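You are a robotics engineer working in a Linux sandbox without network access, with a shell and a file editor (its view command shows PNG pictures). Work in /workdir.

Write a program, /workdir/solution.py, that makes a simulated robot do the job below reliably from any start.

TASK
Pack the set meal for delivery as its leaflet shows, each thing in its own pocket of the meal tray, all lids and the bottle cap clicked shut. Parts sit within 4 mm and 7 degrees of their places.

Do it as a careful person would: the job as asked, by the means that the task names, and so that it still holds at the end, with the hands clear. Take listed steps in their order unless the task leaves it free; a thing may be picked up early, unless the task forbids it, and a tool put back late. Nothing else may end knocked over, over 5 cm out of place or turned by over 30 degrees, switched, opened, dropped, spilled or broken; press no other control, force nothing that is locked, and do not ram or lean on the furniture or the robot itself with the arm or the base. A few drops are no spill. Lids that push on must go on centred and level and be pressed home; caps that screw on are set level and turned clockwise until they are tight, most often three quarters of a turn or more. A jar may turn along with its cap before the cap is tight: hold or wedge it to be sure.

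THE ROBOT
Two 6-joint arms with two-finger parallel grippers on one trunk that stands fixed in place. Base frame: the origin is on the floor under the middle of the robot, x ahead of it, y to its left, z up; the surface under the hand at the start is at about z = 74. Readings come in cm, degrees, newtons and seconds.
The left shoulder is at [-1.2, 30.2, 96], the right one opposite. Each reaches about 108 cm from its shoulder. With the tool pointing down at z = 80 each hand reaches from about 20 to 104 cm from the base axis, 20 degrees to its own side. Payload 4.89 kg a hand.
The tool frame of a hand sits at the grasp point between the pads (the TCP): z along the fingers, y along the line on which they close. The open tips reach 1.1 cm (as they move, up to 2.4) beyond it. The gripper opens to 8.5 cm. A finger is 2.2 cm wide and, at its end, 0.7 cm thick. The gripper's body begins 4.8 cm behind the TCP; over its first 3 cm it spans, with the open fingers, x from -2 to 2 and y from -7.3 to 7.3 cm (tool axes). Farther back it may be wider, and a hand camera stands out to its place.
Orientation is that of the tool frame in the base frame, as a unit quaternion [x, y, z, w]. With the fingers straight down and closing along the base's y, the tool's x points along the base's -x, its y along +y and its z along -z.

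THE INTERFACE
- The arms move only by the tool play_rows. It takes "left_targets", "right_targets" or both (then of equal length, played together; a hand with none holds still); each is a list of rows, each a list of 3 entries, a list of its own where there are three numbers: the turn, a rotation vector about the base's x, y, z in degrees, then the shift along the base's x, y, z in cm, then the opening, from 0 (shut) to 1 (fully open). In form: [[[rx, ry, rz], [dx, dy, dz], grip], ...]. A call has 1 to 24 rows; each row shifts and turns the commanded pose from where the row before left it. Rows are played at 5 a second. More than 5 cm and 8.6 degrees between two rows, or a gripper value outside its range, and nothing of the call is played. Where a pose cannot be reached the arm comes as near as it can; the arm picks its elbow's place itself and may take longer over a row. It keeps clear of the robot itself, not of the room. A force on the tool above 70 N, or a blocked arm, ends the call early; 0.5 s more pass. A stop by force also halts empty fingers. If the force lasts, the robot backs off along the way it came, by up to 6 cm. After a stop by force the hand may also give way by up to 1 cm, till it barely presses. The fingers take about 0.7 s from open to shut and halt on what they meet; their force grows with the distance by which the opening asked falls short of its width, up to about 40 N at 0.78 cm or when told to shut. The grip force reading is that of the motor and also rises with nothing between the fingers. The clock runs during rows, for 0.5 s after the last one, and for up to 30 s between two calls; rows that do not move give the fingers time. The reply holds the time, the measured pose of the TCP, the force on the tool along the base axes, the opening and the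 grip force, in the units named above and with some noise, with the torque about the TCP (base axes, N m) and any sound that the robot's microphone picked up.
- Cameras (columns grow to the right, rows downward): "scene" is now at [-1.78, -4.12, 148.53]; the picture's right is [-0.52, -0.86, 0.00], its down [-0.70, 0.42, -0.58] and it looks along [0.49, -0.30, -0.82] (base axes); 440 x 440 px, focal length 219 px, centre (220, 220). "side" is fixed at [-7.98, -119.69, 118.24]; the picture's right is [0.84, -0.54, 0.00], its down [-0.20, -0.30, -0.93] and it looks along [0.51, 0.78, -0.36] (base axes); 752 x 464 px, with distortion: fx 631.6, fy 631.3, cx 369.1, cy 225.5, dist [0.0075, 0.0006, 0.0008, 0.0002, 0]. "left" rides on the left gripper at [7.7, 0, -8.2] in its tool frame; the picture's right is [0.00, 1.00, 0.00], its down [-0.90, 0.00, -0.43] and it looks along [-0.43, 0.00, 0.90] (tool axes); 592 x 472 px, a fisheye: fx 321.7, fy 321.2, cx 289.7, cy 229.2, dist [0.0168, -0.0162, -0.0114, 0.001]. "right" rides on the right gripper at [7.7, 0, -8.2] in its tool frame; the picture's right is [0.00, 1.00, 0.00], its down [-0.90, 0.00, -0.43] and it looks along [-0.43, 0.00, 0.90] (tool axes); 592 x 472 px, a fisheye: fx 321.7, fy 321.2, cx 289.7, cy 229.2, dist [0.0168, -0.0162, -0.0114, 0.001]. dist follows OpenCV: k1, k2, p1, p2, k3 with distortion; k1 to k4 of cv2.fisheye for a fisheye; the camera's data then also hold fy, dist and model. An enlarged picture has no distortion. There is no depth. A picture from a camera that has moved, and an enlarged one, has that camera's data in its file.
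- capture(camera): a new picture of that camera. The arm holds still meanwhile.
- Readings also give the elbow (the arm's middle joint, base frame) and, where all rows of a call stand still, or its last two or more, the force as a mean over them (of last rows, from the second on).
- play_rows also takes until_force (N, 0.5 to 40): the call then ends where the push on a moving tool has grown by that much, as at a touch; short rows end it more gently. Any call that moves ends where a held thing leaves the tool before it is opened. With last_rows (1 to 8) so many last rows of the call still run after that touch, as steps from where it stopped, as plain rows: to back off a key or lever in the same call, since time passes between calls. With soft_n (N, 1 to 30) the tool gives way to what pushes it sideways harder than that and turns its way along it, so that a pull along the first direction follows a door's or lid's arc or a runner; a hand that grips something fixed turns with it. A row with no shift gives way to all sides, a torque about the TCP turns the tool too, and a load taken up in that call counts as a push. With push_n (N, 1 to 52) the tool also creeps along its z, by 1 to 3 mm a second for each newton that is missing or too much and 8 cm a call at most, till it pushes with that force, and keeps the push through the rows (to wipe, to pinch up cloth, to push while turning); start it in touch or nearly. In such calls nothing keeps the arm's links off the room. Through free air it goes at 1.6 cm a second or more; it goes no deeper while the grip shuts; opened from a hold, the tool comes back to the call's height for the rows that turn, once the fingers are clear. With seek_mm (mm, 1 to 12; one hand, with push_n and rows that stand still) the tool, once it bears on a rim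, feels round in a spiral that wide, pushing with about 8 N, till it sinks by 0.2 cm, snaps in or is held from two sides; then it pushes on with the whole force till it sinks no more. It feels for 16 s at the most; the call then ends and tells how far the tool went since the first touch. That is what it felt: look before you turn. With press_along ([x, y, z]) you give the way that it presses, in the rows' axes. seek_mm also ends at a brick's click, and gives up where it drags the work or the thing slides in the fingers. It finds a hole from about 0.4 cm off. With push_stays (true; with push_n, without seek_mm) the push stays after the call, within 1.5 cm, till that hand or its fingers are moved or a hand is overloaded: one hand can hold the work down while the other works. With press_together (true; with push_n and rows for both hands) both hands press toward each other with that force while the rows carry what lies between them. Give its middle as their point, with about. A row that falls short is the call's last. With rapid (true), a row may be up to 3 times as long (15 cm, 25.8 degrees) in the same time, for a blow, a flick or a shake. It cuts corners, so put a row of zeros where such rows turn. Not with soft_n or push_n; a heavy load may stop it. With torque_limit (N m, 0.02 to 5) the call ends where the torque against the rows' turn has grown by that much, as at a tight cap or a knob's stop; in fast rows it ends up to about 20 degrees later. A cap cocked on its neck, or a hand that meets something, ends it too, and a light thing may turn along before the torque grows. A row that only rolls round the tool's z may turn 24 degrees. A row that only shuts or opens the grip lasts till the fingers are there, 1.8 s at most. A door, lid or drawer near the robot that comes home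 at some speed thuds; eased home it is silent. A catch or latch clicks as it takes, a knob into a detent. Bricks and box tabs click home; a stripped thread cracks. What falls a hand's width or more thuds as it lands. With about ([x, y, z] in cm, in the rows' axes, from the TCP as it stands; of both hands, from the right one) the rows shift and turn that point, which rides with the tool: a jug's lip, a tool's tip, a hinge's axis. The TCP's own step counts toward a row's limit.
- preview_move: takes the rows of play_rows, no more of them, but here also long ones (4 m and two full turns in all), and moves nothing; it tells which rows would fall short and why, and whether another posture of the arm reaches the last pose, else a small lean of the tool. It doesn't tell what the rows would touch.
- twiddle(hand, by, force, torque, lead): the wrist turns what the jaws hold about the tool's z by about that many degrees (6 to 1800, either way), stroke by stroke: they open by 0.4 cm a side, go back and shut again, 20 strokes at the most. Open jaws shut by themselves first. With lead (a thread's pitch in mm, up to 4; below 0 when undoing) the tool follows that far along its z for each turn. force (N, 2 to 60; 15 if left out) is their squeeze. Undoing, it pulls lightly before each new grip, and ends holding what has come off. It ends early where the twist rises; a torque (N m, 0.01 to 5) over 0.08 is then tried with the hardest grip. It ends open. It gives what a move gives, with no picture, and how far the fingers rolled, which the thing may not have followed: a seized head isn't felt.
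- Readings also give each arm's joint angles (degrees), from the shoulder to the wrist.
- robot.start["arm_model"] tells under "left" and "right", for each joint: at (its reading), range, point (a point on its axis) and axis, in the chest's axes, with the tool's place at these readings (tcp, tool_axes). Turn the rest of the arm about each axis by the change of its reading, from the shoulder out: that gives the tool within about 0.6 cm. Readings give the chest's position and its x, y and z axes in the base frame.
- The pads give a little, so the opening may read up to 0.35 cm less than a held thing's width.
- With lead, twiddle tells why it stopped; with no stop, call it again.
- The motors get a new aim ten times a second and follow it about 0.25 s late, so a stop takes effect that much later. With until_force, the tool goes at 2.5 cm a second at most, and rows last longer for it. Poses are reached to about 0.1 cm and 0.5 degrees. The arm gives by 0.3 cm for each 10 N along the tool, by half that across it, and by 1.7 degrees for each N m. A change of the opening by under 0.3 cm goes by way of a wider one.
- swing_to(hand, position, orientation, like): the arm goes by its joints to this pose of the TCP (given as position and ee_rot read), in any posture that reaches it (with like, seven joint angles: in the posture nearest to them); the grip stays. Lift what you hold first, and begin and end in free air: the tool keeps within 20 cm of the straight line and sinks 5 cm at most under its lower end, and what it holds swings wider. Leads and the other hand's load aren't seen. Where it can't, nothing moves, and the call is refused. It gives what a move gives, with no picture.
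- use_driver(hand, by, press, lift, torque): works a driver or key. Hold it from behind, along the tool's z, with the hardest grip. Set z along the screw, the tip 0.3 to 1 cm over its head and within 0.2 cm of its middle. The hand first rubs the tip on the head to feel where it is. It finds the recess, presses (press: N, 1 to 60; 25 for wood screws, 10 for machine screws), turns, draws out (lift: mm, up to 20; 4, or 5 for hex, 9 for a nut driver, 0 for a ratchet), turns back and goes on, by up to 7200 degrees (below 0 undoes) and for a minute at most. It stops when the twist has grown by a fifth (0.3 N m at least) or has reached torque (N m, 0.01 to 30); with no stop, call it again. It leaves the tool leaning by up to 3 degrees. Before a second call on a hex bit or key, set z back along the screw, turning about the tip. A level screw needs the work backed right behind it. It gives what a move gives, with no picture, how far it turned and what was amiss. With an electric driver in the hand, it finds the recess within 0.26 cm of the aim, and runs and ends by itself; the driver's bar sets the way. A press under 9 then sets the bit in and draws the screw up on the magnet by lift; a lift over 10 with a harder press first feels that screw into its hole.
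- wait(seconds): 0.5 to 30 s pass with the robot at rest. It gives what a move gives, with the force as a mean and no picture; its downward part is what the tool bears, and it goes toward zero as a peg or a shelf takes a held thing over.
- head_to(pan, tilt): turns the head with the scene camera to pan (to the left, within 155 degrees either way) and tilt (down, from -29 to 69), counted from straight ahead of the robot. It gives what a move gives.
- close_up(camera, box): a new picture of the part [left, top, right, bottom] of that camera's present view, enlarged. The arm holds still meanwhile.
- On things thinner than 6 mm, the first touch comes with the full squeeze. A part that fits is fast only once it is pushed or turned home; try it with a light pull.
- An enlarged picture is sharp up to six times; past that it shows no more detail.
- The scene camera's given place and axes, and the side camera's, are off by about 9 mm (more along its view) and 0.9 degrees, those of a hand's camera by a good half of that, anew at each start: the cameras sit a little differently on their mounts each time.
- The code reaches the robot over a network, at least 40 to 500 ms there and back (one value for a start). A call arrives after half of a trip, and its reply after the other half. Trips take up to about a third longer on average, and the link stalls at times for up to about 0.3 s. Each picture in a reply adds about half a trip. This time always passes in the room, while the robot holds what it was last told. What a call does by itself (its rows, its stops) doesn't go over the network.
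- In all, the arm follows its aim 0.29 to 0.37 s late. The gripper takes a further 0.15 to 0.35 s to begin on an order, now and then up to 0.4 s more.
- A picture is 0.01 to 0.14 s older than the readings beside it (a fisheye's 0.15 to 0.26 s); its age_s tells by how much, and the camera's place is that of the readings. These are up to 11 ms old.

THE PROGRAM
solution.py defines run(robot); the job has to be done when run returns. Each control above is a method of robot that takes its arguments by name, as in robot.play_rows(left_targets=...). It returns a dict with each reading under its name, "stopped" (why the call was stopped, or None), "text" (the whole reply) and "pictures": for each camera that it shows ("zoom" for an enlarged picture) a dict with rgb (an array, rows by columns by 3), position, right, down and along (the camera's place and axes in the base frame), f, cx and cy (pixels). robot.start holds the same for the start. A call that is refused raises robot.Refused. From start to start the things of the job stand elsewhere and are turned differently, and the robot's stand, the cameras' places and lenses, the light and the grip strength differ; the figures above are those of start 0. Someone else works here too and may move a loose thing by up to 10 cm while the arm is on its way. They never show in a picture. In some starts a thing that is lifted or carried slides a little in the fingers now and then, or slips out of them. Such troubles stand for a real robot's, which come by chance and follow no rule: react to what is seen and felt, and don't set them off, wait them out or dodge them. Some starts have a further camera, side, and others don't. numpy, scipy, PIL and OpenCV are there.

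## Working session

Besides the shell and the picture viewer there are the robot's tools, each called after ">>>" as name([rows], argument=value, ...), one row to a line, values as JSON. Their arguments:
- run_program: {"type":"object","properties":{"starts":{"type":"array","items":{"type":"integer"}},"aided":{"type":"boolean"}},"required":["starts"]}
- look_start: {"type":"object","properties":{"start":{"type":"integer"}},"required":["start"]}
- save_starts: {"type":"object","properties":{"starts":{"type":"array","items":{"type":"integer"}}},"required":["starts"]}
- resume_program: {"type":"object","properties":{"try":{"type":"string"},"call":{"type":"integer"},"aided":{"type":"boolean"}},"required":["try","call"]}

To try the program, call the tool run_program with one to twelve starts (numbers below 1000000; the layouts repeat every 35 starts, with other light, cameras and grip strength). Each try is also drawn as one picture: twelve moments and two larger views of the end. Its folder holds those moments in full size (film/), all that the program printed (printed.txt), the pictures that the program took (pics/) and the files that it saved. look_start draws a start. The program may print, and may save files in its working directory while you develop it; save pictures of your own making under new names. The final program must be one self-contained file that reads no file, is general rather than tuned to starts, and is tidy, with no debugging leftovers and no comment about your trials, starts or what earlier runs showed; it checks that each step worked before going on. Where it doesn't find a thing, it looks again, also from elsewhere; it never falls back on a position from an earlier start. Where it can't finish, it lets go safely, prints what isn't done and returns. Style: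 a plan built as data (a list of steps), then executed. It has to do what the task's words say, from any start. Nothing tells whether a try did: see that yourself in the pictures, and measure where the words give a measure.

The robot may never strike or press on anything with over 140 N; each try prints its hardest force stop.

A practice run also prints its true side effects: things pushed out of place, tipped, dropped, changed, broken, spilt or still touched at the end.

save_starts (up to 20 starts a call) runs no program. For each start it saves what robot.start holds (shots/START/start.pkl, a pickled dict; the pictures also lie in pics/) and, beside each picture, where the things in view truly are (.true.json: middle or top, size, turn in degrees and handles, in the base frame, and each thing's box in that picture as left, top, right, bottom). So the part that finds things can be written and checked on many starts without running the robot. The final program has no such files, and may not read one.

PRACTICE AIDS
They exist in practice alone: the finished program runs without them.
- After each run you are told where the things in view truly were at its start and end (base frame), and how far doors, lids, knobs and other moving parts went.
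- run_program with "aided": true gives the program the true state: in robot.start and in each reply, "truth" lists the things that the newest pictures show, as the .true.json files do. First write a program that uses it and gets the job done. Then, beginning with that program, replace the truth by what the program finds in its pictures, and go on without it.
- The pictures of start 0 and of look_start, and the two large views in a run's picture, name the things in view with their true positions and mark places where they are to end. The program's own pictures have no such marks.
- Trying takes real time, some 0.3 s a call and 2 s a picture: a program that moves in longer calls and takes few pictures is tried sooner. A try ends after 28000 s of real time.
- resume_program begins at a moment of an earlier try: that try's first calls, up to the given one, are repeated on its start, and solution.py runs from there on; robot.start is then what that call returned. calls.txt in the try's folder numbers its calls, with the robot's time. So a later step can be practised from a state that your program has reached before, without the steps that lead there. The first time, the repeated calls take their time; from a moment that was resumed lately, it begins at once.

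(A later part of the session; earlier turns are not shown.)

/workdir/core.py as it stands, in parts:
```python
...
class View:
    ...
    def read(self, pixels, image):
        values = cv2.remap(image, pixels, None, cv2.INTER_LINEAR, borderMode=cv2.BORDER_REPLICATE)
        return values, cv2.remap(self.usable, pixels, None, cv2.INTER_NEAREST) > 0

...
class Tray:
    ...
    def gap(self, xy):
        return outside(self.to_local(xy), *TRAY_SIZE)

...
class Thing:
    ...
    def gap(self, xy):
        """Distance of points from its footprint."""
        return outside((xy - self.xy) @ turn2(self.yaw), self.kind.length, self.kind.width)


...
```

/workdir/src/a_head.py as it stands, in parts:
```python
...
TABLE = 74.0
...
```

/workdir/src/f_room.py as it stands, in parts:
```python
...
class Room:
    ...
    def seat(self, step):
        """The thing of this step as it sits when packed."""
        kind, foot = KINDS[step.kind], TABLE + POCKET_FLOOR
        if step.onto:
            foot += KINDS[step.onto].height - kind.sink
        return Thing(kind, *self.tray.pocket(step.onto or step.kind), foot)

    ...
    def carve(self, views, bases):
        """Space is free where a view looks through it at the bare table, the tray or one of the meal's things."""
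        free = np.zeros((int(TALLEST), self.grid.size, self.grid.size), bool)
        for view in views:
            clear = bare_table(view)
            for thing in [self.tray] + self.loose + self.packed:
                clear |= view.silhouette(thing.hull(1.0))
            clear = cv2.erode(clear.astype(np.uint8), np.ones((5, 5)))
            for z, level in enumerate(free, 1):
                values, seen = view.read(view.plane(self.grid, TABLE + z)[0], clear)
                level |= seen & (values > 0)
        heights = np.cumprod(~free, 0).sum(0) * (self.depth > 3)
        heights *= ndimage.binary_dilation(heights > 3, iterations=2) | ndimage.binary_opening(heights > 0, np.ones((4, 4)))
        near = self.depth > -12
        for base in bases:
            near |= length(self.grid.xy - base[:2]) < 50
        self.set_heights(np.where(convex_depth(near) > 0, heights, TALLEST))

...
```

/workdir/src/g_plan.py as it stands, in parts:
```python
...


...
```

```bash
        over_table = points[..., 2] - TABLE + np.where(radii > 0, 0.0, 1.0)
        return (np.minimum(self.distance(points, without), over_table) - radii).min(1)
E
python3 - <<'E'
s=open('/workdir/src/b_geom.py').read()
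s+='''

@cache
def hand_shape(opening):
    """The hand as points and radii in the tool frame: the gripper's skin, then balls for its body and camera."""
    skin = np.vstack([box_points(low, high, 1.15 if high[2] > -1.5 else 2.2) for low, high in gripper_boxes(opening)])
    balls = np.array([(0, 0, -11, 4.8), (0, 0, -15, 4.8), (0, 0, -19, 4.8), (8.0, 0, -9.6, 3.0), (4.5, 0, -12, 3.0)])
    return np.vstack([skin, balls[:, :3]]), np.r_[np.zeros(len(skin)), balls[:, 3]]


# Weights that spread balls along the arm, from the elbow over the wrist's joints.
ARM_BLEND = np.vstack([np.linspace(np.eye(4)[k], np.eye(4)[k + 1], count + 1)[1:] for k, count in enumerate((8, 3, 2))])
'''
s=s.replace('''    @property
    def yaw(self):''','''    @staticmethod
    def stack(poses):
        return Pose(np.array([pose.place for pose in poses]), np.array([pose.axes for pose in poses]))

    @property
    def yaw(self):''')
s=s.replace('''    def at_height(self, z):''','''    def raised(self, rise):
        return self.shifted((0, 0, rise))

    def at_height(self, z):''')
s=s.replace('''def turn3(axis, angle):
    return Rotation.from_euler(axis, angle, degrees=True).as_matrix()
''','''def turn3(axis, angle):
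    return Rotation.from_rotvec(np.eye(3)["xyz".index(axis)] * angle, degrees=True).as_matrix()
''')
open('/workdir/src/b_geom.py','w').write(s)
s=open('/workdir/src/a_head.py').read()
s=s.replace("from dataclasses import dataclass, field, replace\n","from dataclasses import dataclass, replace\nfrom functools import cache\n")
open('/workdir/src/a_head.py','w').write(s)
s=open('/workdir/src/d_find.py').read()
s=s.replace('''    def hull(self, margin=0.0):''','''    @property
    def top(self):
        return self.foot + self.kind.height

    def hull(self, margin=0.0):''')
open('/workdir/src/d_find.py','w').write(s)
E
cat > src/g_plan.py <<'E'


# ---------------------------------------------------------------- choosing grasps and ways

HIGH = TABLE + 30.0  # the TCP's height for looking round and for waiting
LEANS = (0, 8, -8, 15, -15, 22, -22, 30, 40, 48)
RELEASE_GAP = 0.35  # between each pad and the thing when it is let go
PLACE_RISE = 4.0


@dataclass
class Grasp:
    arm: Arm
    thing: Thing
    pose: Pose  # of the tool, in the thing's frame
    span: float
    opening: float
    cost: float

    @property
    def rise(self):
        return look_rise(self.thing.kind)


def look_rise(kind):
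    """How far above its grasp the hand stops to measure a thing."""
    return max(kind.height - kind.hold + 2.0, 4.0, 0.3 * kind.length)


def grasp_pose(kind, turn, lean, along):
    """The tool's pose in a thing's frame, with the pads centred on its axis or `along` from its middle."""
    pose, tip = Pose.of((0, 0, 0), turn, lean), tip_reach(kind.span(turn))
    pad = pose.carry(box_points((-1.1, 0, tip - 3.7), (1.1, 0, tip), 0.1))
    heights = pad[:, 2] - pad[:, 2].min() + kind.hold
    touching = (heights >= kind.widest[0]) & (heights <= kind.widest[1])
    return pose.shifted(lift3((along, 0) - pad[touching, :2].mean(0), kind.hold - pad[:, 2].min()))


def symmetries(thing):
    """The thing's pose in each of the turns that leave it the same."""
    return [replace(thing, yaw=thing.yaw + turn).pose for turn in range(0, 360, 180 if thing.kind.width else 10)]


def stance_costs(room, arm, poses, opening, rise, without=None):
    """How awkward it is to bring the hand straight down into each of these poses; infinite where it cannot be done."""
    poses = Pose.stack(poses)
    (low, roll), (high, _) = (arm.posture(poses.raised(z))[:2] for z in (0, rise))
    spare, costs = np.minimum(low, high), np.full(len(low), np.inf)
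    able = (spare > 0.15) & (np.abs(roll) < 169)
    if able.any():
        gap = room.clearance(arm, Pose(poses.place[able], poses.axes[able]), opening, without)
        costs[able] = (np.where(gap > -0.1, 6 * np.maximum(0.9 - gap, 0) ** 2, np.inf)
                       + 0.4 * np.maximum(2.0 - spare[able], 0) + 0.002 * np.abs(roll[able]))
    return costs


def best_release(room, arm, held, span, seat):
    """The best pose in which to set a held thing (its pose in the tool frame) on a seat, and its cost."""
    seats = symmetries(seat)
    costs = stance_costs(room, arm, [pose @ held.inverse() for pose in seats], span + 2 * RELEASE_GAP, PLACE_RISE)
    return seats[costs.argmin()], costs.min()


def grasp_shapes(kind, rough):
    """The (turn, lean, along, cost) of grasps, the plainest first; rough ones will do for moving a thing nearer."""
    reach = kind.length / 2 - 1.6
    turns = [0, 90] if 0 < kind.width and kind.length < 7 else [0]
    alongs = [0.0] if kind.length < 7 else [0.0, -0.3 * reach, 0.3 * reach]
    if rough and kind.width:
        turns += [sign * skew for skew in (12, 24, 36) for sign in (-1, 1)]
        alongs += [share * reach for share in (-1, -0.65, 0.65, 1)]
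    shapes = [(turn, lean, along, (0.06 if lean > 0 else -0.09) * lean + 0.5 * abs(along) + 0.15 * abs(wrap(turn, 90)))
              for turn in turns for lean in LEANS for along in alongs if rough or lean <= 30]
    return sorted(shapes, key=lambda shape: shape[3])


def best_grasp(room, arms, thing, seat=None):
    """The best grasp of a thing that also lets the same hand set it on the seat, if one is given."""
    best, kind = None, thing.kind
    for turn, lean, along, plainness in grasp_shapes(kind, seat is None):
        if best and best.cost < plainness + 0.5:
            break
        pose, span, skew = grasp_pose(kind, turn, lean, along), kind.span(turn), np.radians(abs(wrap(turn, 90)))
        across = span / np.cos(skew) + 3.0 * np.tan(skew)
        picks = [stand @ pose for stand in symmetries(thing)]
        for arm in arms:
            if seat and not arm.calibrated:
                continue
            cost = plainness + 0.01 * length(thing.xy - arm.base[:2]) + (0 if arm.calibrated else 3)
            options = []
            for gap, extra in ((0.7, 0.0), (0.4, 0.8)) if arm.calibrated else ((1.2, 0.0),):
                opening = min(across + 2 * gap, FULL_OPENING)
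                costs = stance_costs(room, arm, picks, opening, look_rise(kind), thing) + extra
                if opening > across + 0.7:
                    options.append((costs.min(), opening, costs.argmin()))
            pick_cost, opening, index = min(options, default=(np.inf, 0, 0))
            cost += pick_cost
            if seat and cost < np.inf:
                cost += best_release(room, arm, pose.inverse(), span, seat)[1]
            if cost < (best.cost if best else np.inf):
                best = Grasp(arm, thing, thing.pose.inverse() @ picks[index], span, opening, cost)
    return best


def stopovers(room, arms, grasp, seat):
    """Free places on the table where this grasp can leave its thing and from which it can be packed, nearest first."""
    thing = grasp.thing
    spots = room.grid.xy[::2, ::2][room.depth[::2, ::2] > 5]
    spots = spots[room.distance(lift3(spots, TABLE + 0.5), thing) > (thing.kind.width or thing.kind.length) / 2 + 2.5]
    spots = spots[np.argsort(length(spots - thing.xy) + length(spots - seat.xy))]
    for xy in spots[:260]:
        for yaw in range(0, 180, 30 if thing.kind.width else 180):
            stop = replace(thing, xy=xy, yaw=float(yaw), foot=TABLE)
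            rim = stop.hull()
            if room.distance(rim, thing).min() < 2.5 or room.depth[room.grid.index(rim[:, :2])].min() < 3:
                continue
            if best_release(room, grasp.arm, grasp.pose.inverse(), grasp.span, stop)[1] < 2.0:
                onward = best_grasp(room, arms, stop, seat)
                if onward:
                    yield stop, onward.cost


def route(room, arm, goal, load=None):
    """Poses that lead up, over and down to the goal, as low as the things on the way allow."""
    start, best = arm.pose, (-np.inf, None)
    lowest = max(start.place[2], goal.place[2])
    for z in np.arange(lowest, max(HIGH + 4, lowest + 1), 2.0):
        up = [arm.within_reach(start.at_height(h)) for h in np.arange(start.place[2] + 3, z - 1, 3)]
        down = [arm.within_reach(goal.at_height(h)) for h in np.arange(goal.place[2] + 3, z - 1, 3)[::-1]]
        for inward in (0.0, 10.0):
            poses = up + arm.arc(start.at_height(z), goal.at_height(z), inward) + down + [goal]
            dense = Pose.stack([start] + poses)
            dense = Pose(np.vstack([dense.place, (dense.place[1:] + dense.place[:-1]) / 2]),
                         np.vstack([dense.axes, dense.axes[1:]]))
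            aside = np.minimum(*(length(dense.place[:, :2] - end.place[:2]) + 5 * length(dense.axes[..., 0] - end.axes[:, 0])
                                 for end in (start, goal)))
            gaps = room.clearance(arm, dense, max(arm.opening, arm.width), load=load)
            slack = np.where(aside < 0.3, 0, gaps - np.minimum(0.6 * aside, 1.5)).min()
            if slack >= 0:
                return poses
            if slack > best[0]:
                best = (slack, poses)
    note('tight route', best[0])  #dbg
    return best[1]
E
cat > src/h_work.py <<'E'


# ---------------------------------------------------------------- the job

class Missing(Trouble):
    """A thing is not where it was."""

    def __init__(self, thing):
        super().__init__(f"the {thing.kind.name} was not where it had been")
        self.thing = thing


def coverage(view, pose, points):
    """How well the camera that took this view would see the points with its hand in another pose."""
    move = view.tool @ pose.inverse()
    points = move.carry(points)
    way = view.place - points
    return view.sample(points[None])[1][0] * np.clip((way @ move.axes[:, 2] / length(way) - 0.6) / 0.25, 0, 1)


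class Packer:
    def __init__(self, robot):
        self.link = Link(robot)
        self.arms = [Arm(self.link, hand) for hand in HANDS]
        self.room, self.out = None, list(self.arms)

    # ---- moving

    def park(self, arm):
        side = 20 if arm.hand == "left" else -20
        arm.opening = FULL_OPENING if arm.pose.place[2] > HIGH - 1 else arm.opening
        arm.follow(route(self.room, arm, Pose.of(lift3(arm.base[:2] + 34 * heading(side), HIGH), 0)))
        self.out.remove(arm)

    def travel(self, arm, goal, load=None):
        for other in [other for other in self.out if other is not arm]:
            self.park(other)
        self.out = [arm]
        arm.follow(route(self.room, arm, goal, load))

    # ---- looking

    def find_tray(self):
        views = [arm.first_view for arm in self.arms] + [View(self.link.robot.start["pictures"]["scene"])]
        tray, score = max((spot_tray(view, np.array([60.0, 0.0]), 60, TABLE + TRAY_TOP) for view in views), key=lambda s: s[1])
        note('tray', tray.xy, tray.yaw, score)  #dbg
        self.room = Room(tray)

    def calibrate(self, arm):
        """Views of the tray from all round give its pose, and show how the camera really sits on the hand."""
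        room, views = self.room, []
        outward = bearing(room.tray.xy - arm.base[:2])
        for turn, rise, lean, back in ((0, 30, 0, 6), (-70, 14, 0, 2), (-120, 26, 0, 2), (120, 26, 12, 2), (70, 14, -10, 2)):
            place = lift3(room.tray.xy - back * heading(outward + turn), TABLE + rise)
            self.travel(arm, arm.within_reach(Pose.of(place, outward + turn, lean)))
            views.append(arm.look())
            if len(views) == 1:
                room.tray = spot_tray(views[0], room.tray.xy, 8, room.tray.top)[0]
        room.tray, arm.mount, share, _ = fit_tray(views, room.tray, mount=arm.mount, spans=(1.2, 0.8, 0.5, 0.25, 0.15, 0.15))
        note('calibrated', arm.hand, room.tray.xy, room.tray.yaw, arm.mount, share)  #dbg
        arm.calibrated = share > 0.5
        return views

    def look_over(self, cells, had, most):
        """Takes the views that add most to what has been seen of these points."""
        room, options, chosen = self.room, [], []
        arms = [arm for arm in self.arms if arm.calibrated]
        for xy in room.grid.xy[::8, ::8].reshape(-1, 2):
            for arm in arms:
                outward = bearing(xy - arm.base[:2])
                beyond = room.depth[room.grid.index(np.array([xy, xy + 12 * heading(outward)]))]
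                nearest = min(length(xy - other.base[:2]) for other in arms)
                if beyond[0] < -12 or beyond[1] < -4 or length(cells[:, :2] - xy).min() > 25 or length(xy - arm.base[:2]) > nearest + 15:
                    continue
                for turn, lean in ((0, 0), (80, 0), (-80, 0), (155, 25), (-155, 25)):
                    pose = Pose.of(lift3(xy, HIGH), outward + turn, lean)
                    if arm.reaches(pose):
                        options.append((arm, pose, coverage(arm.first_view, pose, cells)))
        while options and len(chosen) < most:
            arm, pose, cover = max(options, key=lambda option: option[2] @ 0.35 ** had)
            if cover @ 0.35 ** had < min(4.0, 0.05 * len(cells)):
                break
            had = had + cover
            chosen.append((arm, pose))
            options = [option for option in options if length(option[1].place - pose.place) > 10]
        views = []
        for arm in sorted(arms, key=lambda arm: arm not in self.out):
            poses = [pose for owner, pose in chosen if owner is arm]
            while poses:
                pose = poses.pop(int(np.argmin([len(arm.arc(arm.pose, pose)) for pose in poses])))
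                self.travel(arm, pose)
                if arm.opening < FULL_OPENING:
                    arm.set_opening(FULL_OPENING)
                views.append(arm.look())
        return views

    def lacking(self):
        """The kinds, each as often as it is lacking, that are neither packed nor known to stand somewhere."""
        kinds = [KINDS[step.kind] for step in PLAN if step not in self.room.done]
        for thing in self.room.loose:
            kinds.remove(thing.kind)
        return kinds

    def spot(self, views, centre, radius):
        room, grid = self.room, Grid(centre, radius + 10, 0.25)
        allowed = (room.tray.gap(grid.xy) > 0.5) & (length(grid.xy - centre) < radius) & (room.depth[room.grid.index(grid.xy)] > -8)
        candidates = spot_things(views, set(self.lacking()), grid, TABLE, allowed)
        room.loose += choose_apart(candidates, self.lacking(), room.loose)
        note('spotted', [(t.kind.name, t.xy.round(1).tolist(), round(t.score, 2)) for t in room.loose], 'lacking', [k.name for k in self.lacking()])  #dbg

    def cells(self, centre, radius):
        room = self.room
        wanted = (room.depth > -3) & (length(room.grid.xy - centre) < radius) & (room.tray.gap(room.grid.xy) > 0)
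        return lift3(room.grid.xy[::3, ::3][wanted[::3, ::3]], TABLE + 2)

    def survey(self):
        self.find_tray()
        room, views = self.room, []
        for arm in self.arms:
            self.park(arm)
        arms = sorted(self.arms, key=lambda arm: length(room.tray.xy - arm.base[:2]))
        for arm in arms:
            if arm is arms[0] or length(room.tray.xy - arm.base[:2]) < 88:
                views += self.calibrate(arm)
        room.trace_table(views)
        cells = self.cells(room.tray.xy, WORK_RADIUS - 6)
        views += self.look_over(cells, sum(coverage(view, view.tool, cells) for view in views), 18)
        for arm in arms:
            own = [view for view in views if view.mount is arm.mount or view.picture["f"] == arm.first_view.picture["f"]]
            if own:
                arm.cast = colour_cast(own)
                for view in own:
                    view.rebalance(arm.cast)
        room.trace_table(views)
        self.spot(views, room.tray.xy, WORK_RADIUS)
        room.trace_table(views)
        room.carve(views, [arm.base for arm in arms])
        dump_room(self)  #dbg

    def search(self, centre, radius):
        cells = self.cells(centre, radius)
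        self.spot(self.look_over(cells, np.zeros(len(cells)), 4 if radius < 20 else 18), centre, radius)

    # ---- handling

    def pick(self, grasp):
        """Measures the thing from close by, grips it and lifts it; returns its pose in the tool frame."""
        arm, thing = grasp.arm, grasp.thing
        arm.opening = grasp.opening
        self.travel(arm, (thing.pose @ grasp.pose).raised(grasp.rise))
        seen = fit_standing(arm.look(), thing, 1.0, 8.0)
        tag('pick', thing, seen)  #dbg
        if seen.score < 0.35:
            raise Missing(thing)
        thing.xy, thing.yaw = seen.xy, seen.yaw
        goal = thing.pose @ grasp.pose
        arm.settle(goal.at_height(arm.pose.place[2]))
        if arm.lower(goal.place[2] + 0.15, 6.0, 0.5):
            arm.follow([goal.raised(grasp.rise)])
            raise Missing(thing)
        arm.settle(goal)
        note('  at grasp', (goal.inverse() @ arm.pose).place, arm.force)  #dbg
        arm.set_opening(0.0)
        note('  gripped', arm.width, grasp.span, arm.force, (goal.inverse() @ arm.pose).place)  #dbg
        held = arm.pose.inverse() @ thing.pose
        if not grasp.span - 0.5 < arm.width < grasp.opening - 0.3:
            arm.set_opening(grasp.opening)
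            arm.follow([goal.raised(grasp.rise)])
            raise Missing(thing)
        self.room.loose.remove(thing)
        arm.follow([arm.pose.raised(2.0)], 1.0)
        return held

    def lookout(self, arm, kind, held, above, load):
        """A pose near the seat from which the camera sees the seat past the thing in the hand."""
        wide = kind.width or kind.length
        shifts = [(-1.0, side * (1.3 * wide + 0.6)) for side in (1, -1)] if kind.width else [(-0.5 * wide - 1.6, 0.0)]
        for rise in np.arange(2.5, 12, 1.5):
            for shift in shifts:
                pose = above.shifted(lift3(turn2(above.yaw) @ shift, rise))
                if arm.reaches(pose) and self.room.clearance(arm, Pose.stack([pose]), arm.width, load=load)[0] > 1.0:
                    return pose
        return arm.within_reach(above.raised(7.0))

    def place(self, step, grasp, held):
        arm, kind, room = grasp.arm, grasp.thing.kind, self.room
        seat, load = room.seat(step), held.carry(kind.corners())
        stand, cost = best_release(room, arm, held, grasp.span, seat)
        depth = kind.sink if step.onto else TRAY_TOP - POCKET_FLOOR
        self.travel(arm, self.lookout(arm, kind, held, (stand @ held.inverse()).raised(depth + 0.5), load), load)
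        view = arm.look()
        pose, ahead, across = arm.pose @ held, lift3(heading(arm.pose.yaw), 0.0), arm.pose.axes[:, 1]
        freedoms = [np.r_[0.5 * ahead, 0, 0, 0], np.r_[0.3 * across, 0, 0, 0]] + [(0, 0, 0, 0, 0, 3.0)] * bool(kind.width)
        firm, share = fit_thing(view, kind, pose, freedoms)
        slid, share2 = fit_thing(view, kind, firm, [np.r_[1.0 * ahead, 0, 0, 0], (0, 0, 1.0, 0, 0, 0), np.r_[0, 0, 0, 15 * across]], pivot=arm.pose.place)  #dbg
        tag('held', kind, pose, firm, share, slid, share2, arm)  #dbg
        if share > 0.35:
            held = arm.pose.inverse() @ firm
        view.usable[view.silhouette(firm.carry(kind.corners(0.2)))] = 0
        for thing in room.packed + room.loose:
            if thing.kind.name != step.onto:
                view.usable[view.silhouette(thing.hull(0.15))] = 0
        filled = [done.kind for done in room.done]
        tray, _, share, count = fit_tray([view], room.tray, ~np.isin(TRAY_PARTS, filled))
        note('  tray', tray.xy - room.tray.xy, round(tray.yaw - room.tray.yaw, 2), round(share, 2), count)  #dbg
        if share > 0.5 and count > 30:
            room.tray = tray
        target = room.seat(step)
        if step.onto:
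            below = room.seat(Step(step.onto))
            seen = fit_standing(view, below, 0.4, 3.0)
            tag('below', below, seen)  #dbg
            if seen.score > 0.35:
                target = replace(target, xy=seen.xy, yaw=seen.yaw)
        turn = bearing(stand.axes[:2, 0]) - seat.yaw
        goal = replace(target, yaw=target.yaw + turn).pose @ held.inverse()
        arm.follow([goal.at_height(arm.pose.place[2]), goal.raised(depth + 0.5)])
        arm.settle(goal.raised(depth + 0.5))
        clicks = self.link.clicks
        peek('above', self, kind, target)  #dbg
        touched = arm.lower(goal.place[2] - 0.5, 10.0 if step.onto else 5.0, 0.25)
        note('  lowered', touched, (arm.pose.place - goal.place), arm.force, self.link.clicks - clicks)  #dbg
        if step.onto and self.link.clicks == clicks:
            touched = arm.lower(goal.place[2] - 1.0, 20.0, 0.2)
            note('  pressed', touched, (arm.pose.place - goal.place), arm.force, self.link.clicks - clicks)  #dbg
        if arm.pose.place[2] > goal.place[2] + 0.3:
            arm.play([STILL] * 2, push_n=15.0, seek_mm=3.0, press_along=[0, 0, -1])
            note('  sought', (arm.pose.place - goal.place), arm.force, self.link.clicks - clicks)  #dbg
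        arm.set_opening(grasp.span + 2 * RELEASE_GAP)
        arm.follow([arm.within_reach(goal.raised(look_rise(kind)))], 1.5)
        room.done.append(step)
        seen = fit_standing(arm.look(), room.seat(step), 0.6, 6.0)
        tag('placed', room.seat(step), seen)  #dbg
        peek('placed', self, kind, target)  #dbg

    def set_down(self, grasp, held, stop):
        arm, room = grasp.arm, self.room
        stand, _ = best_release(room, arm, held, grasp.span, stop)
        goal = stand @ held.inverse()
        self.travel(arm, goal.raised(2.5), held.carry(stop.kind.corners()))
        arm.lower(goal.place[2] - 0.4, 4.0, 0.25)
        arm.set_opening(grasp.opening)
        room.loose.append(stop)
        arm.follow([arm.within_reach(goal.raised(grasp.rise))], 1.5)

    def attempt(self, step):
        room, seat = self.room, self.room.seat(step)
        things = [thing for thing in room.loose if thing.kind is seat.kind]
        if not things:
            self.search(room.tray.xy, WORK_RADIUS)
            raise Trouble(f"no {step.kind} was in sight")
        grasps = [grasp for grasp in (best_grasp(room, self.arms, thing, seat) for thing in things) if grasp]
        if grasps:
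            grasp = min(grasps, key=lambda grasp: grasp.cost + 0.3 * (grasp.arm not in self.out))
            note('==', step, grasp.arm.hand, 'lean %.0f' % grasp.pose.lean, grasp.pose.place, 'cost %.2f' % grasp.cost, 't', self.link.reading['time_s'])  #dbg
            self.place(step, grasp, self.pick(grasp))
            return
        grasps = [grasp for grasp in (best_grasp(room, self.arms, thing) for thing in things) if grasp]
        if not grasps:
            raise Trouble(f"the {step.kind} is out of reach")
        grasp = min(grasps, key=lambda grasp: grasp.cost)
        stop, _ = next(stopovers(room, self.arms, grasp, seat))
        note('== relay', step, grasp.arm.hand, 'lean %.0f' % grasp.pose.lean, grasp.pose.yaw, grasp.pose.place, 'cost %.2f' % grasp.cost, stop.xy, stop.yaw)  #dbg
        self.set_down(grasp, self.pick(grasp), stop)

    def carry_out(self, step):
        for _ in range(4):
            try:
                self.attempt(step)
            except Missing as trouble:
                note('!!', trouble)  #dbg
                self.room.loose.remove(trouble.thing)
                self.search(trouble.thing.xy, 14.0)
            if step in self.room.done:
                return


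def run(robot):
    packer = Packer(robot)
    packer.survey()
    for step in PLAN:
        packer.carry_out(step)
    for arm in list(packer.out):
        packer.park(arm)
E
cat > src/z_dbg.py <<'E'


import pickle, time
np.set_printoptions(precision=2, suppress=True, linewidth=200)
LOG, SHOTS, STATE = [], [], {}
NM = {'kimchi cup':'kimchi','pickled radish cup':'radish','spinach cup':'spinach','braised bean cup':'beans','carrot salad cup':'carrot','rice tub':'rice','rolled omelette tub':'omelette','foil rice roll':'roll','yoghurt drink':'yoghurt','soy sauce bottle':'soy','seaweed packet':'seaweed','cutlery box':'cutlery','round lid':'cup lid'}
def note(*a):
    LOG.append(' '.join(str(round(x, 2)) if isinstance(x, float) else str(x) for x in a))
def odd(r, arguments):
    STATE['calls'] = STATE.get('calls', 0) + 1
    extra = [l[:260] for l in r['text'].split('\n') if l.strip() and not l.startswith(('left_', 'right_', 'chest', 'head', 'time_s', 'truth'))]
    if extra or r['stopped']: note('     >', r['time_s'], r['stopped'], extra)
def keep(arm, picture):
    SHOTS.append(dict(hand=arm.hand, pic={k: v for k, v in picture.items() if k != 'rgb'}, jpg=cv2.imencode('.jpg', picture['rgb'], [cv2.IMWRITE_JPEG_QUALITY, 97, cv2.IMWRITE_JPEG_SAMPLING_FACTOR, cv2.IMWRITE_JPEG_SAMPLING_FACTOR_444])[1],
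                      place=arm.pose.place, axes=arm.pose.axes, width=arm.width, mount=arm.mount, cast=arm.cast, tags=[], t=arm.link.reading['time_s']))
def plain(t): return dict(kind=t.kind.name, xy=t.xy.copy(), yaw=t.yaw, foot=t.foot, score=t.score)
def tag(what, *a):
    n = len(SHOTS) - 1
    if what == 'held':
        kind, pose, firm, share, slid, share2, arm = a
        T = arm.pose.inverse()
        d = lambda p, q: np.r_[(T @ q).place - (T @ p).place, Rotation.from_matrix((T @ q).axes @ (T @ p).axes.T).as_rotvec(degrees=True)]
        SHOTS[-1]['tags'].append((what, kind.name, (pose.place, pose.axes), (firm.place, firm.axes)))
        note('  held #%d' % n, d(pose, firm), round(share, 2), 'free', d(firm, slid), round(share2, 2), 'w', arm.width)
    else:
        SHOTS[-1]['tags'].append((what, plain(a[0]), plain(a[1])))
        note(' ', what, '#%d' % n, a[1].xy, a[1].xy - a[0].xy, round(a[1].yaw - a[0].yaw, 2), round(a[1].score, 2))
def peek(what, packer, kind, target):
    if 'truth' not in packer.link.robot.start or not PEEK: return
    r = packer.link.robot.capture(camera='scene')
    for t in r['truth']:
        if length(np.array(t['centre'][:2]) - target.xy) < 2 or t['name'] == 'meal tray':
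            note('     truth', what, t['name'], t['centre'], np.array(t['centre'][:2]) - target.xy if t['name'] != 'meal tray' else '', t['yaw'], t['tilt'], t['foot_top_z'])
def dump_room(packer):
    r = packer.room
    STATE['room'] = dict(tray=(r.tray.xy, r.tray.yaw), centre=r.grid.centre, heights=r.heights, depth=r.depth, loose=[plain(t) for t in r.loose], n=len(SHOTS),
                         mounts={a.hand: a.mount for a in packer.arms}, casts={a.hand: a.cast for a in packer.arms}, cal={a.hand: a.calibrated for a in packer.arms})
PEEK = False
_run = run
def run(robot):
    t0 = time.time(); c0 = time.process_time()
    try:
        _run(robot)
    except Exception:
        import traceback; note(traceback.format_exc()); print(traceback.format_exc()[-600:])
    finally:
        note('real %.0f s cpu %.0f s, %d pictures, %d calls' % (time.time() - t0, time.process_time() - c0, len(SHOTS), STATE.get('calls', 0)))
        open('log.txt', 'w').write('\n'.join(LOG) + '\n')
        pickle.dump(dict(shots=SHOTS, **STATE), open('shots.pkl', 'wb'))
        print(LOG[-1], 'troubles', sum(l.startswith('!!') for l in LOG))
E
cat > build.sh <<'E'
cd /workdir; cat src/[a-h]_*.py src/z_dbg.py > core.py; cp core.py solution.py
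E
mkdir -p old; mv src/x_survey.py e1.py e2.py e3.py e4.py cal0.py cam0.py old/; sh build.sh
cat > t_plan.py <<'E'
from t_far import *
import sys,core
def room_of(s,d):
    V,tray=load(d); R=Room(tray); F=pickle.load(open(d+'/found.pkl','rb'))
    F=[replace(f,kind=KINDS[f.kind.name]) for f in F]
    R.loose=choose_apart(F,[KINDS[p.kind] for p in PLAN],[]); R.trace_table(V); R.carve(V,[np.array([6,42]),np.array([6,-42])])
    return R
def dry(s,R,A):
    o='%d: '%s; t0=time.time()
    for step in PLAN:
        seat=R.seat(step); T=[t for t in R.loose if t.kind is seat.kind]
        G=[g for g in (best_grasp(R,A,t,seat) for t in T) if g]
        if not G:
            G=[g for g in (best_grasp(R,A,t) for t in T) if g]
            if not G: o+='[%s UNREACHABLE] '%step.kind; R.loose.remove(T[0]); R.done.append(step); continue
            g=min(G,key=lambda g:g.cost); st=next(stopovers(R,A,g,seat),None)
            o+='[RELAY %s %s l%.0f y%.0f c%.1f -> %s] '%(step.kind,g.arm.hand[0],g.pose.lean,wrap(g.pose.yaw,180),g.cost,st and (st[0].xy.round(),st[0].yaw,round(st[1],1)))
            R.loose.remove(g.thing); R.done.append(step); continue
        g=min(G,key=lambda g:g.cost); R.loose.remove(g.thing); R.done.append(step)
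        o+='%s %s%s %.1f, '%(step.kind[:4],g.arm.hand[0],'%+.0f'%g.pose.lean if abs(g.pose.lean)>1 else '',g.cost)
    print(o,'%.0fs'%(time.time()-t0),flush=True)
if __name__=='__main__':
  for s,d in list(sets())[:9]:
    if len(sys.argv)>1 and str(s) not in sys.argv[1:]: continue
    R=room_of(s,d); A=list(fake(s).values())
    for a in A: a.calibrated=length(R.tray.xy-a.base[:2])<88
    dry(s,R,A)
E
OPENBLAS_NUM_THREADS=1 python3 t_plan.py
```

```text
/dev/vda        252G  1.7G   80G   3% /
10: kimc l 0.8, radi l 0.7, spin l 0.7, bean l 0.6, carr l 0.6, cup  l 0.8, cup  l 0.8, cup  l 0.9, cup  l 0.9, cup  l 1.0, [rice UNREACHABLE] omel r 2.3, tub  r 1.4, tub  r+30 4.4, roll r 4.3, yogh l 0.4, soy l 1.7, seaw r 3.8, cap r 6.2, cutl l+30 9.0,  3s
16: kimc l 0.6, radi r 0.7, spin l 0.6, bean l 0.5, carr l 0.6, cup  l 0.7, cup  l 0.8, cup  l 0.9, cup  l 0.9, cup  l 1.0, rice r 1.8, omel r 2.4, tub  r 1.4, tub  r+30 4.1, roll r 4.3, yogh l 0.6, soy l 1.8, seaw r+8 3.2, cap r 6.2, [RELAY cutlery r l48 y-24 c8.2 -> (array([ 91., -10.]), 60.0, np.float64(5.9))]  3s
3: kimc r 0.8, radi r+15 1.4, spin r 0.6, bean r 0.5, carr r 1.0, cup  r 0.8, cup  r 0.9, cup  r 0.9, cup  r 1.0, cup  r 1.0, rice r 1.4, omel r 2.1, tub  r 1.2, tub  r 2.0, roll r 3.8, yogh r 0.5, soy r+15 2.7, seaw r+8 2.7, cap r 5.9, cutl r 5.4,  2s
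0: kimc r 0.9, radi r 0.5, spin r 0.8, bean r 0.6, carr r+15 1.3, cup  r 0.8, cup  r 0.9, cup  r 1.0, cup  r 1.1, cup  r+8 1.8, rice r 1.4, omel r 2.0, tub  r 1.0, tub  r 1.2, roll r 4.1, yogh r 0.5, soy r 1.9, seaw r+8 2.7, cap r+22 7.1, cutl r 5.2,  3s
17: kimc l 0.6, radi l 0.6, spin l 0.6, bean l 0.7, carr l 0.7, cup  l 0.8, cup  l 0.9, cup  l 0.9, cup  l 1.0, cup  l 1.0, rice r 2.2, omel r 2.4, tub  l 2.3, tub  r+30 4.3, roll l 4.4, yogh l 0.4, soy l 1.6, seaw r+15 3.1, cap r 6.2, [RELAY cutlery l l30 y12 c8.5 -> (array([93.,  3.]), 0.0, np.float64(6.6))]  3s
11: kimc l 0.6, radi r 0.7, spin r 1.0, bean r 0.8, carr r 0.7, cup  l 0.8, cup  r 1.2, cup  r 1.3, cup  r 1.3, cup  l 0.9, rice r 1.8, omel r 2.4, tub  r 1.4, [RELAY tub lid r l30 y12 c5.5 -> (array([ 97., -21.]), 150.0, np.float64(2.9))] roll r 4.2, yogh l 0.4, soy l 1.7, seaw r+8 3.0, cap r 6.1, cutl r+22 7.4,  4s
13: kimc r 0.6, radi r+15 1.3, spin r 0.7, bean r 0.6, carr r 0.5, cup  r 0.9, cup  r 0.9, cup  r 1.0, cup  r 1.0, cup  r+8 1.6, rice r 1.4, omel r 2.1, tub  r 1.0, tub  r 1.2, roll r 3.9, yogh r 0.6, soy r 1.8, seaw r+15 2.8, cap r+30 9.4, cutl r 5.2,  2s
15: kimc l 0.7, radi r 0.7, spin l 0.6, bean r 0.7, carr r 0.7, cup  l 0.9, cup  l 1.0, cup  l 1.0, cup  r 1.1, cup  r 1.2, rice r 1.8, omel r 2.4, tub  r 2.3, tub  r+22 3.9, roll r 4.3, yogh l 0.5, soy r 2.1, seaw r+8 3.2, cap r 6.1, cutl r+30 8.1,  4s
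45: kimc l 0.7, radi l 0.7, spin l 0.7, bean l 0.6, carr l 0.6, cup  l 0.8, cup  l 0.8, cup  l 0.9, cup  l 0.9, cup  l 1.0, [rice UNREACHABLE] omel r 2.3, tub  r 1.4, tub  r+30 4.4, roll r 4.3, yogh l 0.4, soy l 1.7, seaw r 3.8, cap r 6.2, cutl l+22 14.9,  3s
```

```bash
cd /workdir && python3 - <<'E'
s=open('src/g_plan.py').read()
s=s.replace("def stance_costs(room, arm, poses, opening, rise, without=None):","def stance_costs(room, arm, poses, opening, rise, roomy, without=None):")
s=s.replace("6 * np.maximum(0.9 - gap, 0) ** 2","5 * np.maximum(1 - gap / roomy, 0) ** 2")
s=s.replace("span + 2 * RELEASE_GAP, PLACE_RISE)","span + 2 * RELEASE_GAP, PLACE_RISE,\n                         0.9 if seat.foot == TABLE else 0.25)")
s=s.replace("look_rise(kind), thing) + extra","look_rise(kind), 0.9, thing) + extra")
s=s.replace("RELEASE_GAP = 0.35","RELEASE_GAP = 0.25")
open('src/g_plan.py','w').write(s)
s=open('src/f_room.py').read()
s=s.replace('''        for thing in [self.tray] + self.loose + self.packed:
            if thing is not without:
                aside, above = thing.gap(points[..., :2]), points[..., 2] - thing.top
''','''        for thing in [self.tray] + self.loose + self.packed:
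            if thing is not without:
                aside, above = thing.gap(points[..., :2]), points[..., 2] - thing.top
''')
open('src/f_room.py','w').write(s)
E
sed -i 's/^PEEK = False/PEEK = True/' src/z_dbg.py; sh build.sh; OPENBLAS_NUM_THREADS=1 python3 t_plan.py 0 13 11
```

```text
0: kimc r 0.8, radi r 0.3, spin r 0.6, bean r 0.5, carr r+15 1.2, cup  r 0.5, cup  r 0.5, cup  r 0.6, cup  r 0.7, cup  r+8 1.5, rice r 0.8, omel r 0.8, tub  r 0.7, tub  r 0.8, roll r 0.7, yogh r 0.5, soy r 0.6, seaw r 0.6, cap r+30 10.4, cutl r 2.1,  2s
11: kimc l 0.5, radi r 0.6, spin r 0.8, bean r 0.7, carr l 0.6, cup  l 0.4, cup  l 0.5, cup  r 0.8, cup  r 0.9, cup  l 0.5, rice r 1.1, omel r 1.0, tub  r 1.0, [RELAY tub lid r l30 y12 c5.5 -> (array([ 97., -21.]), 150.0, np.float64(2.6))] roll r 0.9, yogh l 0.4, soy l 0.4, seaw r 0.8, cap r+30 10.2, cutl r+22 4.3,  2s
13: kimc r 0.4, radi r+15 1.2, spin r 0.5, bean r 0.4, carr r 0.4, cup  r 0.5, cup  r 0.5, cup  r 0.6, cup  r 0.6, cup  r+8 1.3, rice r 0.8, omel r 0.7, tub  r 0.7, tub  r 0.9, roll r 0.5, yogh r 0.6, soy r 0.5, seaw r 0.6, cap r+30 12.7, cutl r 2.1,  1s
```

>>> run_program(starts=[1,13], aided=true)

```text
start 1: the program ran to its end; ended at 120 s after 51 calls; force stops 0; side effects: none; picture: runs/011_start1/film.png
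truly, at the start (base frame, cm): meal tray middle [62.9, 5.8, 74.8], turned -89.0 degrees; kimchi cup middle [55.7, 38.3, 75.9], turned -65.0 degrees; pickled radish cup middle [46.9, 28.6, 75.9], turned -57.0 degrees; spinach cup middle [65.2, 37.8, 75.9], turned -94.0 degrees; braised bean cup middle [44.6, 9.4, 75.9], turned 39.0 degrees; carrot salad cup middle [47.2, 38.7, 75.9], turned -94.0 degrees; rice tub middle [67.7, -17.7, 75.9], turned 66.0 degrees; rolled omelette tub middle [45.4, -22.1, 75.9], turned -102.0 degrees; foil rice roll middle [45.2, -8.0, 75.9], turned -92.0 degrees; yoghurt drink middle [88.0, 45.1, 77.7], turned -88.0 degrees; soy sauce bottle middle [43.2, 46.1, 76.5], turned 162.0 degrees; seaweed packet middle [50.8, -36.5, 76.2], turned -31.0 degrees; cutlery box middle [76.5, -25.8, 75.1], turned 90.0 degrees; round lid middle [69.7, 29.2, 74.5], turned -118.0 degrees; round lid middle [79.9, 32.6, 74.5], turned -27.0 degrees; round lid middle [76.0, 45.4, 74.5], turned 118.0 degrees
truly, at the end (base frame, cm): meal tray middle [62.9, 5.8, 74.8], turned -89.0 degrees; kimchi cup middle [55.7, 38.3, 75.9], turned -65.0 degrees; pickled radish cup middle [46.9, 28.6, 75.9], turned -57.0 degrees; spinach cup middle [65.2, 37.8, 75.9], turned -94.0 degrees; braised bean cup middle [44.6, 9.4, 75.9], turned 39.0 degrees; carrot salad cup middle [47.2, 38.7, 75.9], turned -94.0 degrees; rice tub middle [67.7, -17.7, 75.9], turned 66.0 degrees; rolled omelette tub middle [45.4, -22.1, 75.9], turned -102.0 degrees; foil rice roll middle [45.2, -8.0, 75.9], turned -92.0 degrees; yoghurt drink middle [88.0, 45.1, 77.7], turned -88.0 degrees; soy sauce bottle middle [43.2, 46.1, 76.5], turned 162.0 degrees; seaweed packet middle [50.8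, -36.5, 76.2], turned -31.0 degrees; cutlery box middle [76.5, -25.8, 75.1], turned 90.0 degrees; round lid middle [69.7, 29.2, 74.5], turned -118.0 degrees; round lid middle [79.9, 32.6, 74.5], turned -27.0 degrees; round lid middle [76.0, 45.4, 74.5], turned 118.0 degrees
Traceback (most recent call last):
  File "solution.py", line 1514, in run
    _run(robot)
    ~~~~^^^^^^^
  File "solution.py", line 1467, in run
    packer.survey()
    ~~~~~~~~~~~~~^^
  File "solution.py", line 1316, in survey
    own = [view for view in views if view.mount is arm.mount or view.picture["f"] == arm.first_view.picture["f"]]
                                     ^^^^^^^^^^
AttributeError: 'View' object has no attribute 'mount'. Did you mean: 'remount'?

real 157 s cpu 3 s, 21 pictures, 30 calls troubles 0

start 13: the program ran to its end; ended at 79 s after 36 calls; force stops 0; side effects: none; picture: runs/011_start13/film.png
truly, at the start (base frame, cm): meal tray middle [47.4, -44.5, 74.8], turned -89.0 degrees; kimchi cup middle [40.0, -17.7, 75.9], turned -109.0 degrees; pickled radish cup middle [28.8, -32.6, 75.9], turned 116.0 degrees; spinach cup middle [51.3, -13.2, 75.9], turned -90.0 degrees; braised bean cup middle [31.1, -8.1, 75.9], turned 72.0 degrees; carrot salad cup middle [30.0, -16.3, 75.9], turned 159.0 degrees; rice tub middle [50.0, -66.9, 75.9], turned -90.0 degrees; rolled omelette tub middle [40.7, -80.3, 75.9], turned -94.0 degrees; foil rice roll middle [31.1, -71.1, 75.9], turned 113.0 degrees; yoghurt drink middle [56.6, -4.0, 77.7], turned -126.0 degrees; soy sauce bottle middle [28.2, -0.2, 76.5], turned 141.0 degrees; seaweed packet middle [30.7, -83.7, 76.2], turned -152.0 degrees; cutlery box middle [62.5, -73.1, 75.1], turned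 92.0 degrees; round lid middle [51.7, -22.6, 74.5], turned -100.0 degrees; round lid middle [70.3, -13.3, 74.5], turned 156.0 degrees; round lid middle [61.0, -18.8, 74.5], turned 127.0 degrees
truly, at the end (base frame, cm): meal tray middle [47.4, -44.5, 74.8], turned -89.0 degrees; kimchi cup middle [40.0, -17.7, 75.9], turned -109.0 degrees; pickled radish cup middle [28.8, -32.6, 75.9], turned 116.0 degrees; spinach cup middle [51.3, -13.2, 75.9], turned -90.0 degrees; braised bean cup middle [31.1, -8.1, 75.9], turned 72.0 degrees; carrot salad cup middle [30.0, -16.3, 75.9], turned 159.0 degrees; rice tub middle [50.0, -66.9, 75.9], turned -90.0 degrees; rolled omelette tub middle [40.7, -80.3, 75.9], turned -94.0 degrees; foil rice roll middle [31.1, -71.1, 75.9], turned 113.0 degrees; yoghurt drink middle [56.6, -4.0, 77.7], turned -126.0 degrees; soy sauce bottle middle [28.2, -0.2, 76.5], turned 141.0 degrees; seaweed packet middle [30.7, -83.7, 76.2], turned -152.0 degrees; cutlery box middle [62.5, -73.1, 75.1], turned 92.0 degrees; round lid middle [51.7, -22.6, 74.5], turned -100.0 degrees; round lid middle [70.3, -13.3, 74.5], turned 156.0 degrees; round lid middle [61.0, -18.8, 74.5], turned 127.0 degrees
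Traceback (most recent call last):
  File "solution.py", line 1514, in run
    _run(robot)
    ~~~~^^^^^^^
  File "solution.py", line 1467, in run
    packer.survey()
    ~~~~~~~~~~~~~^^
  File "solution.py", line 1316, in survey
    own = [view for view in views if view.mount is arm.mount or view.picture["f"] == arm.first_view.picture["f"]]
                                     ^^^^^^^^^^
AttributeError: 'View' object has no attribute 'mount'. Did you mean: 'remount'?

real 102 s cpu 2 s, 16 pictures, 20 calls troubles 0
```

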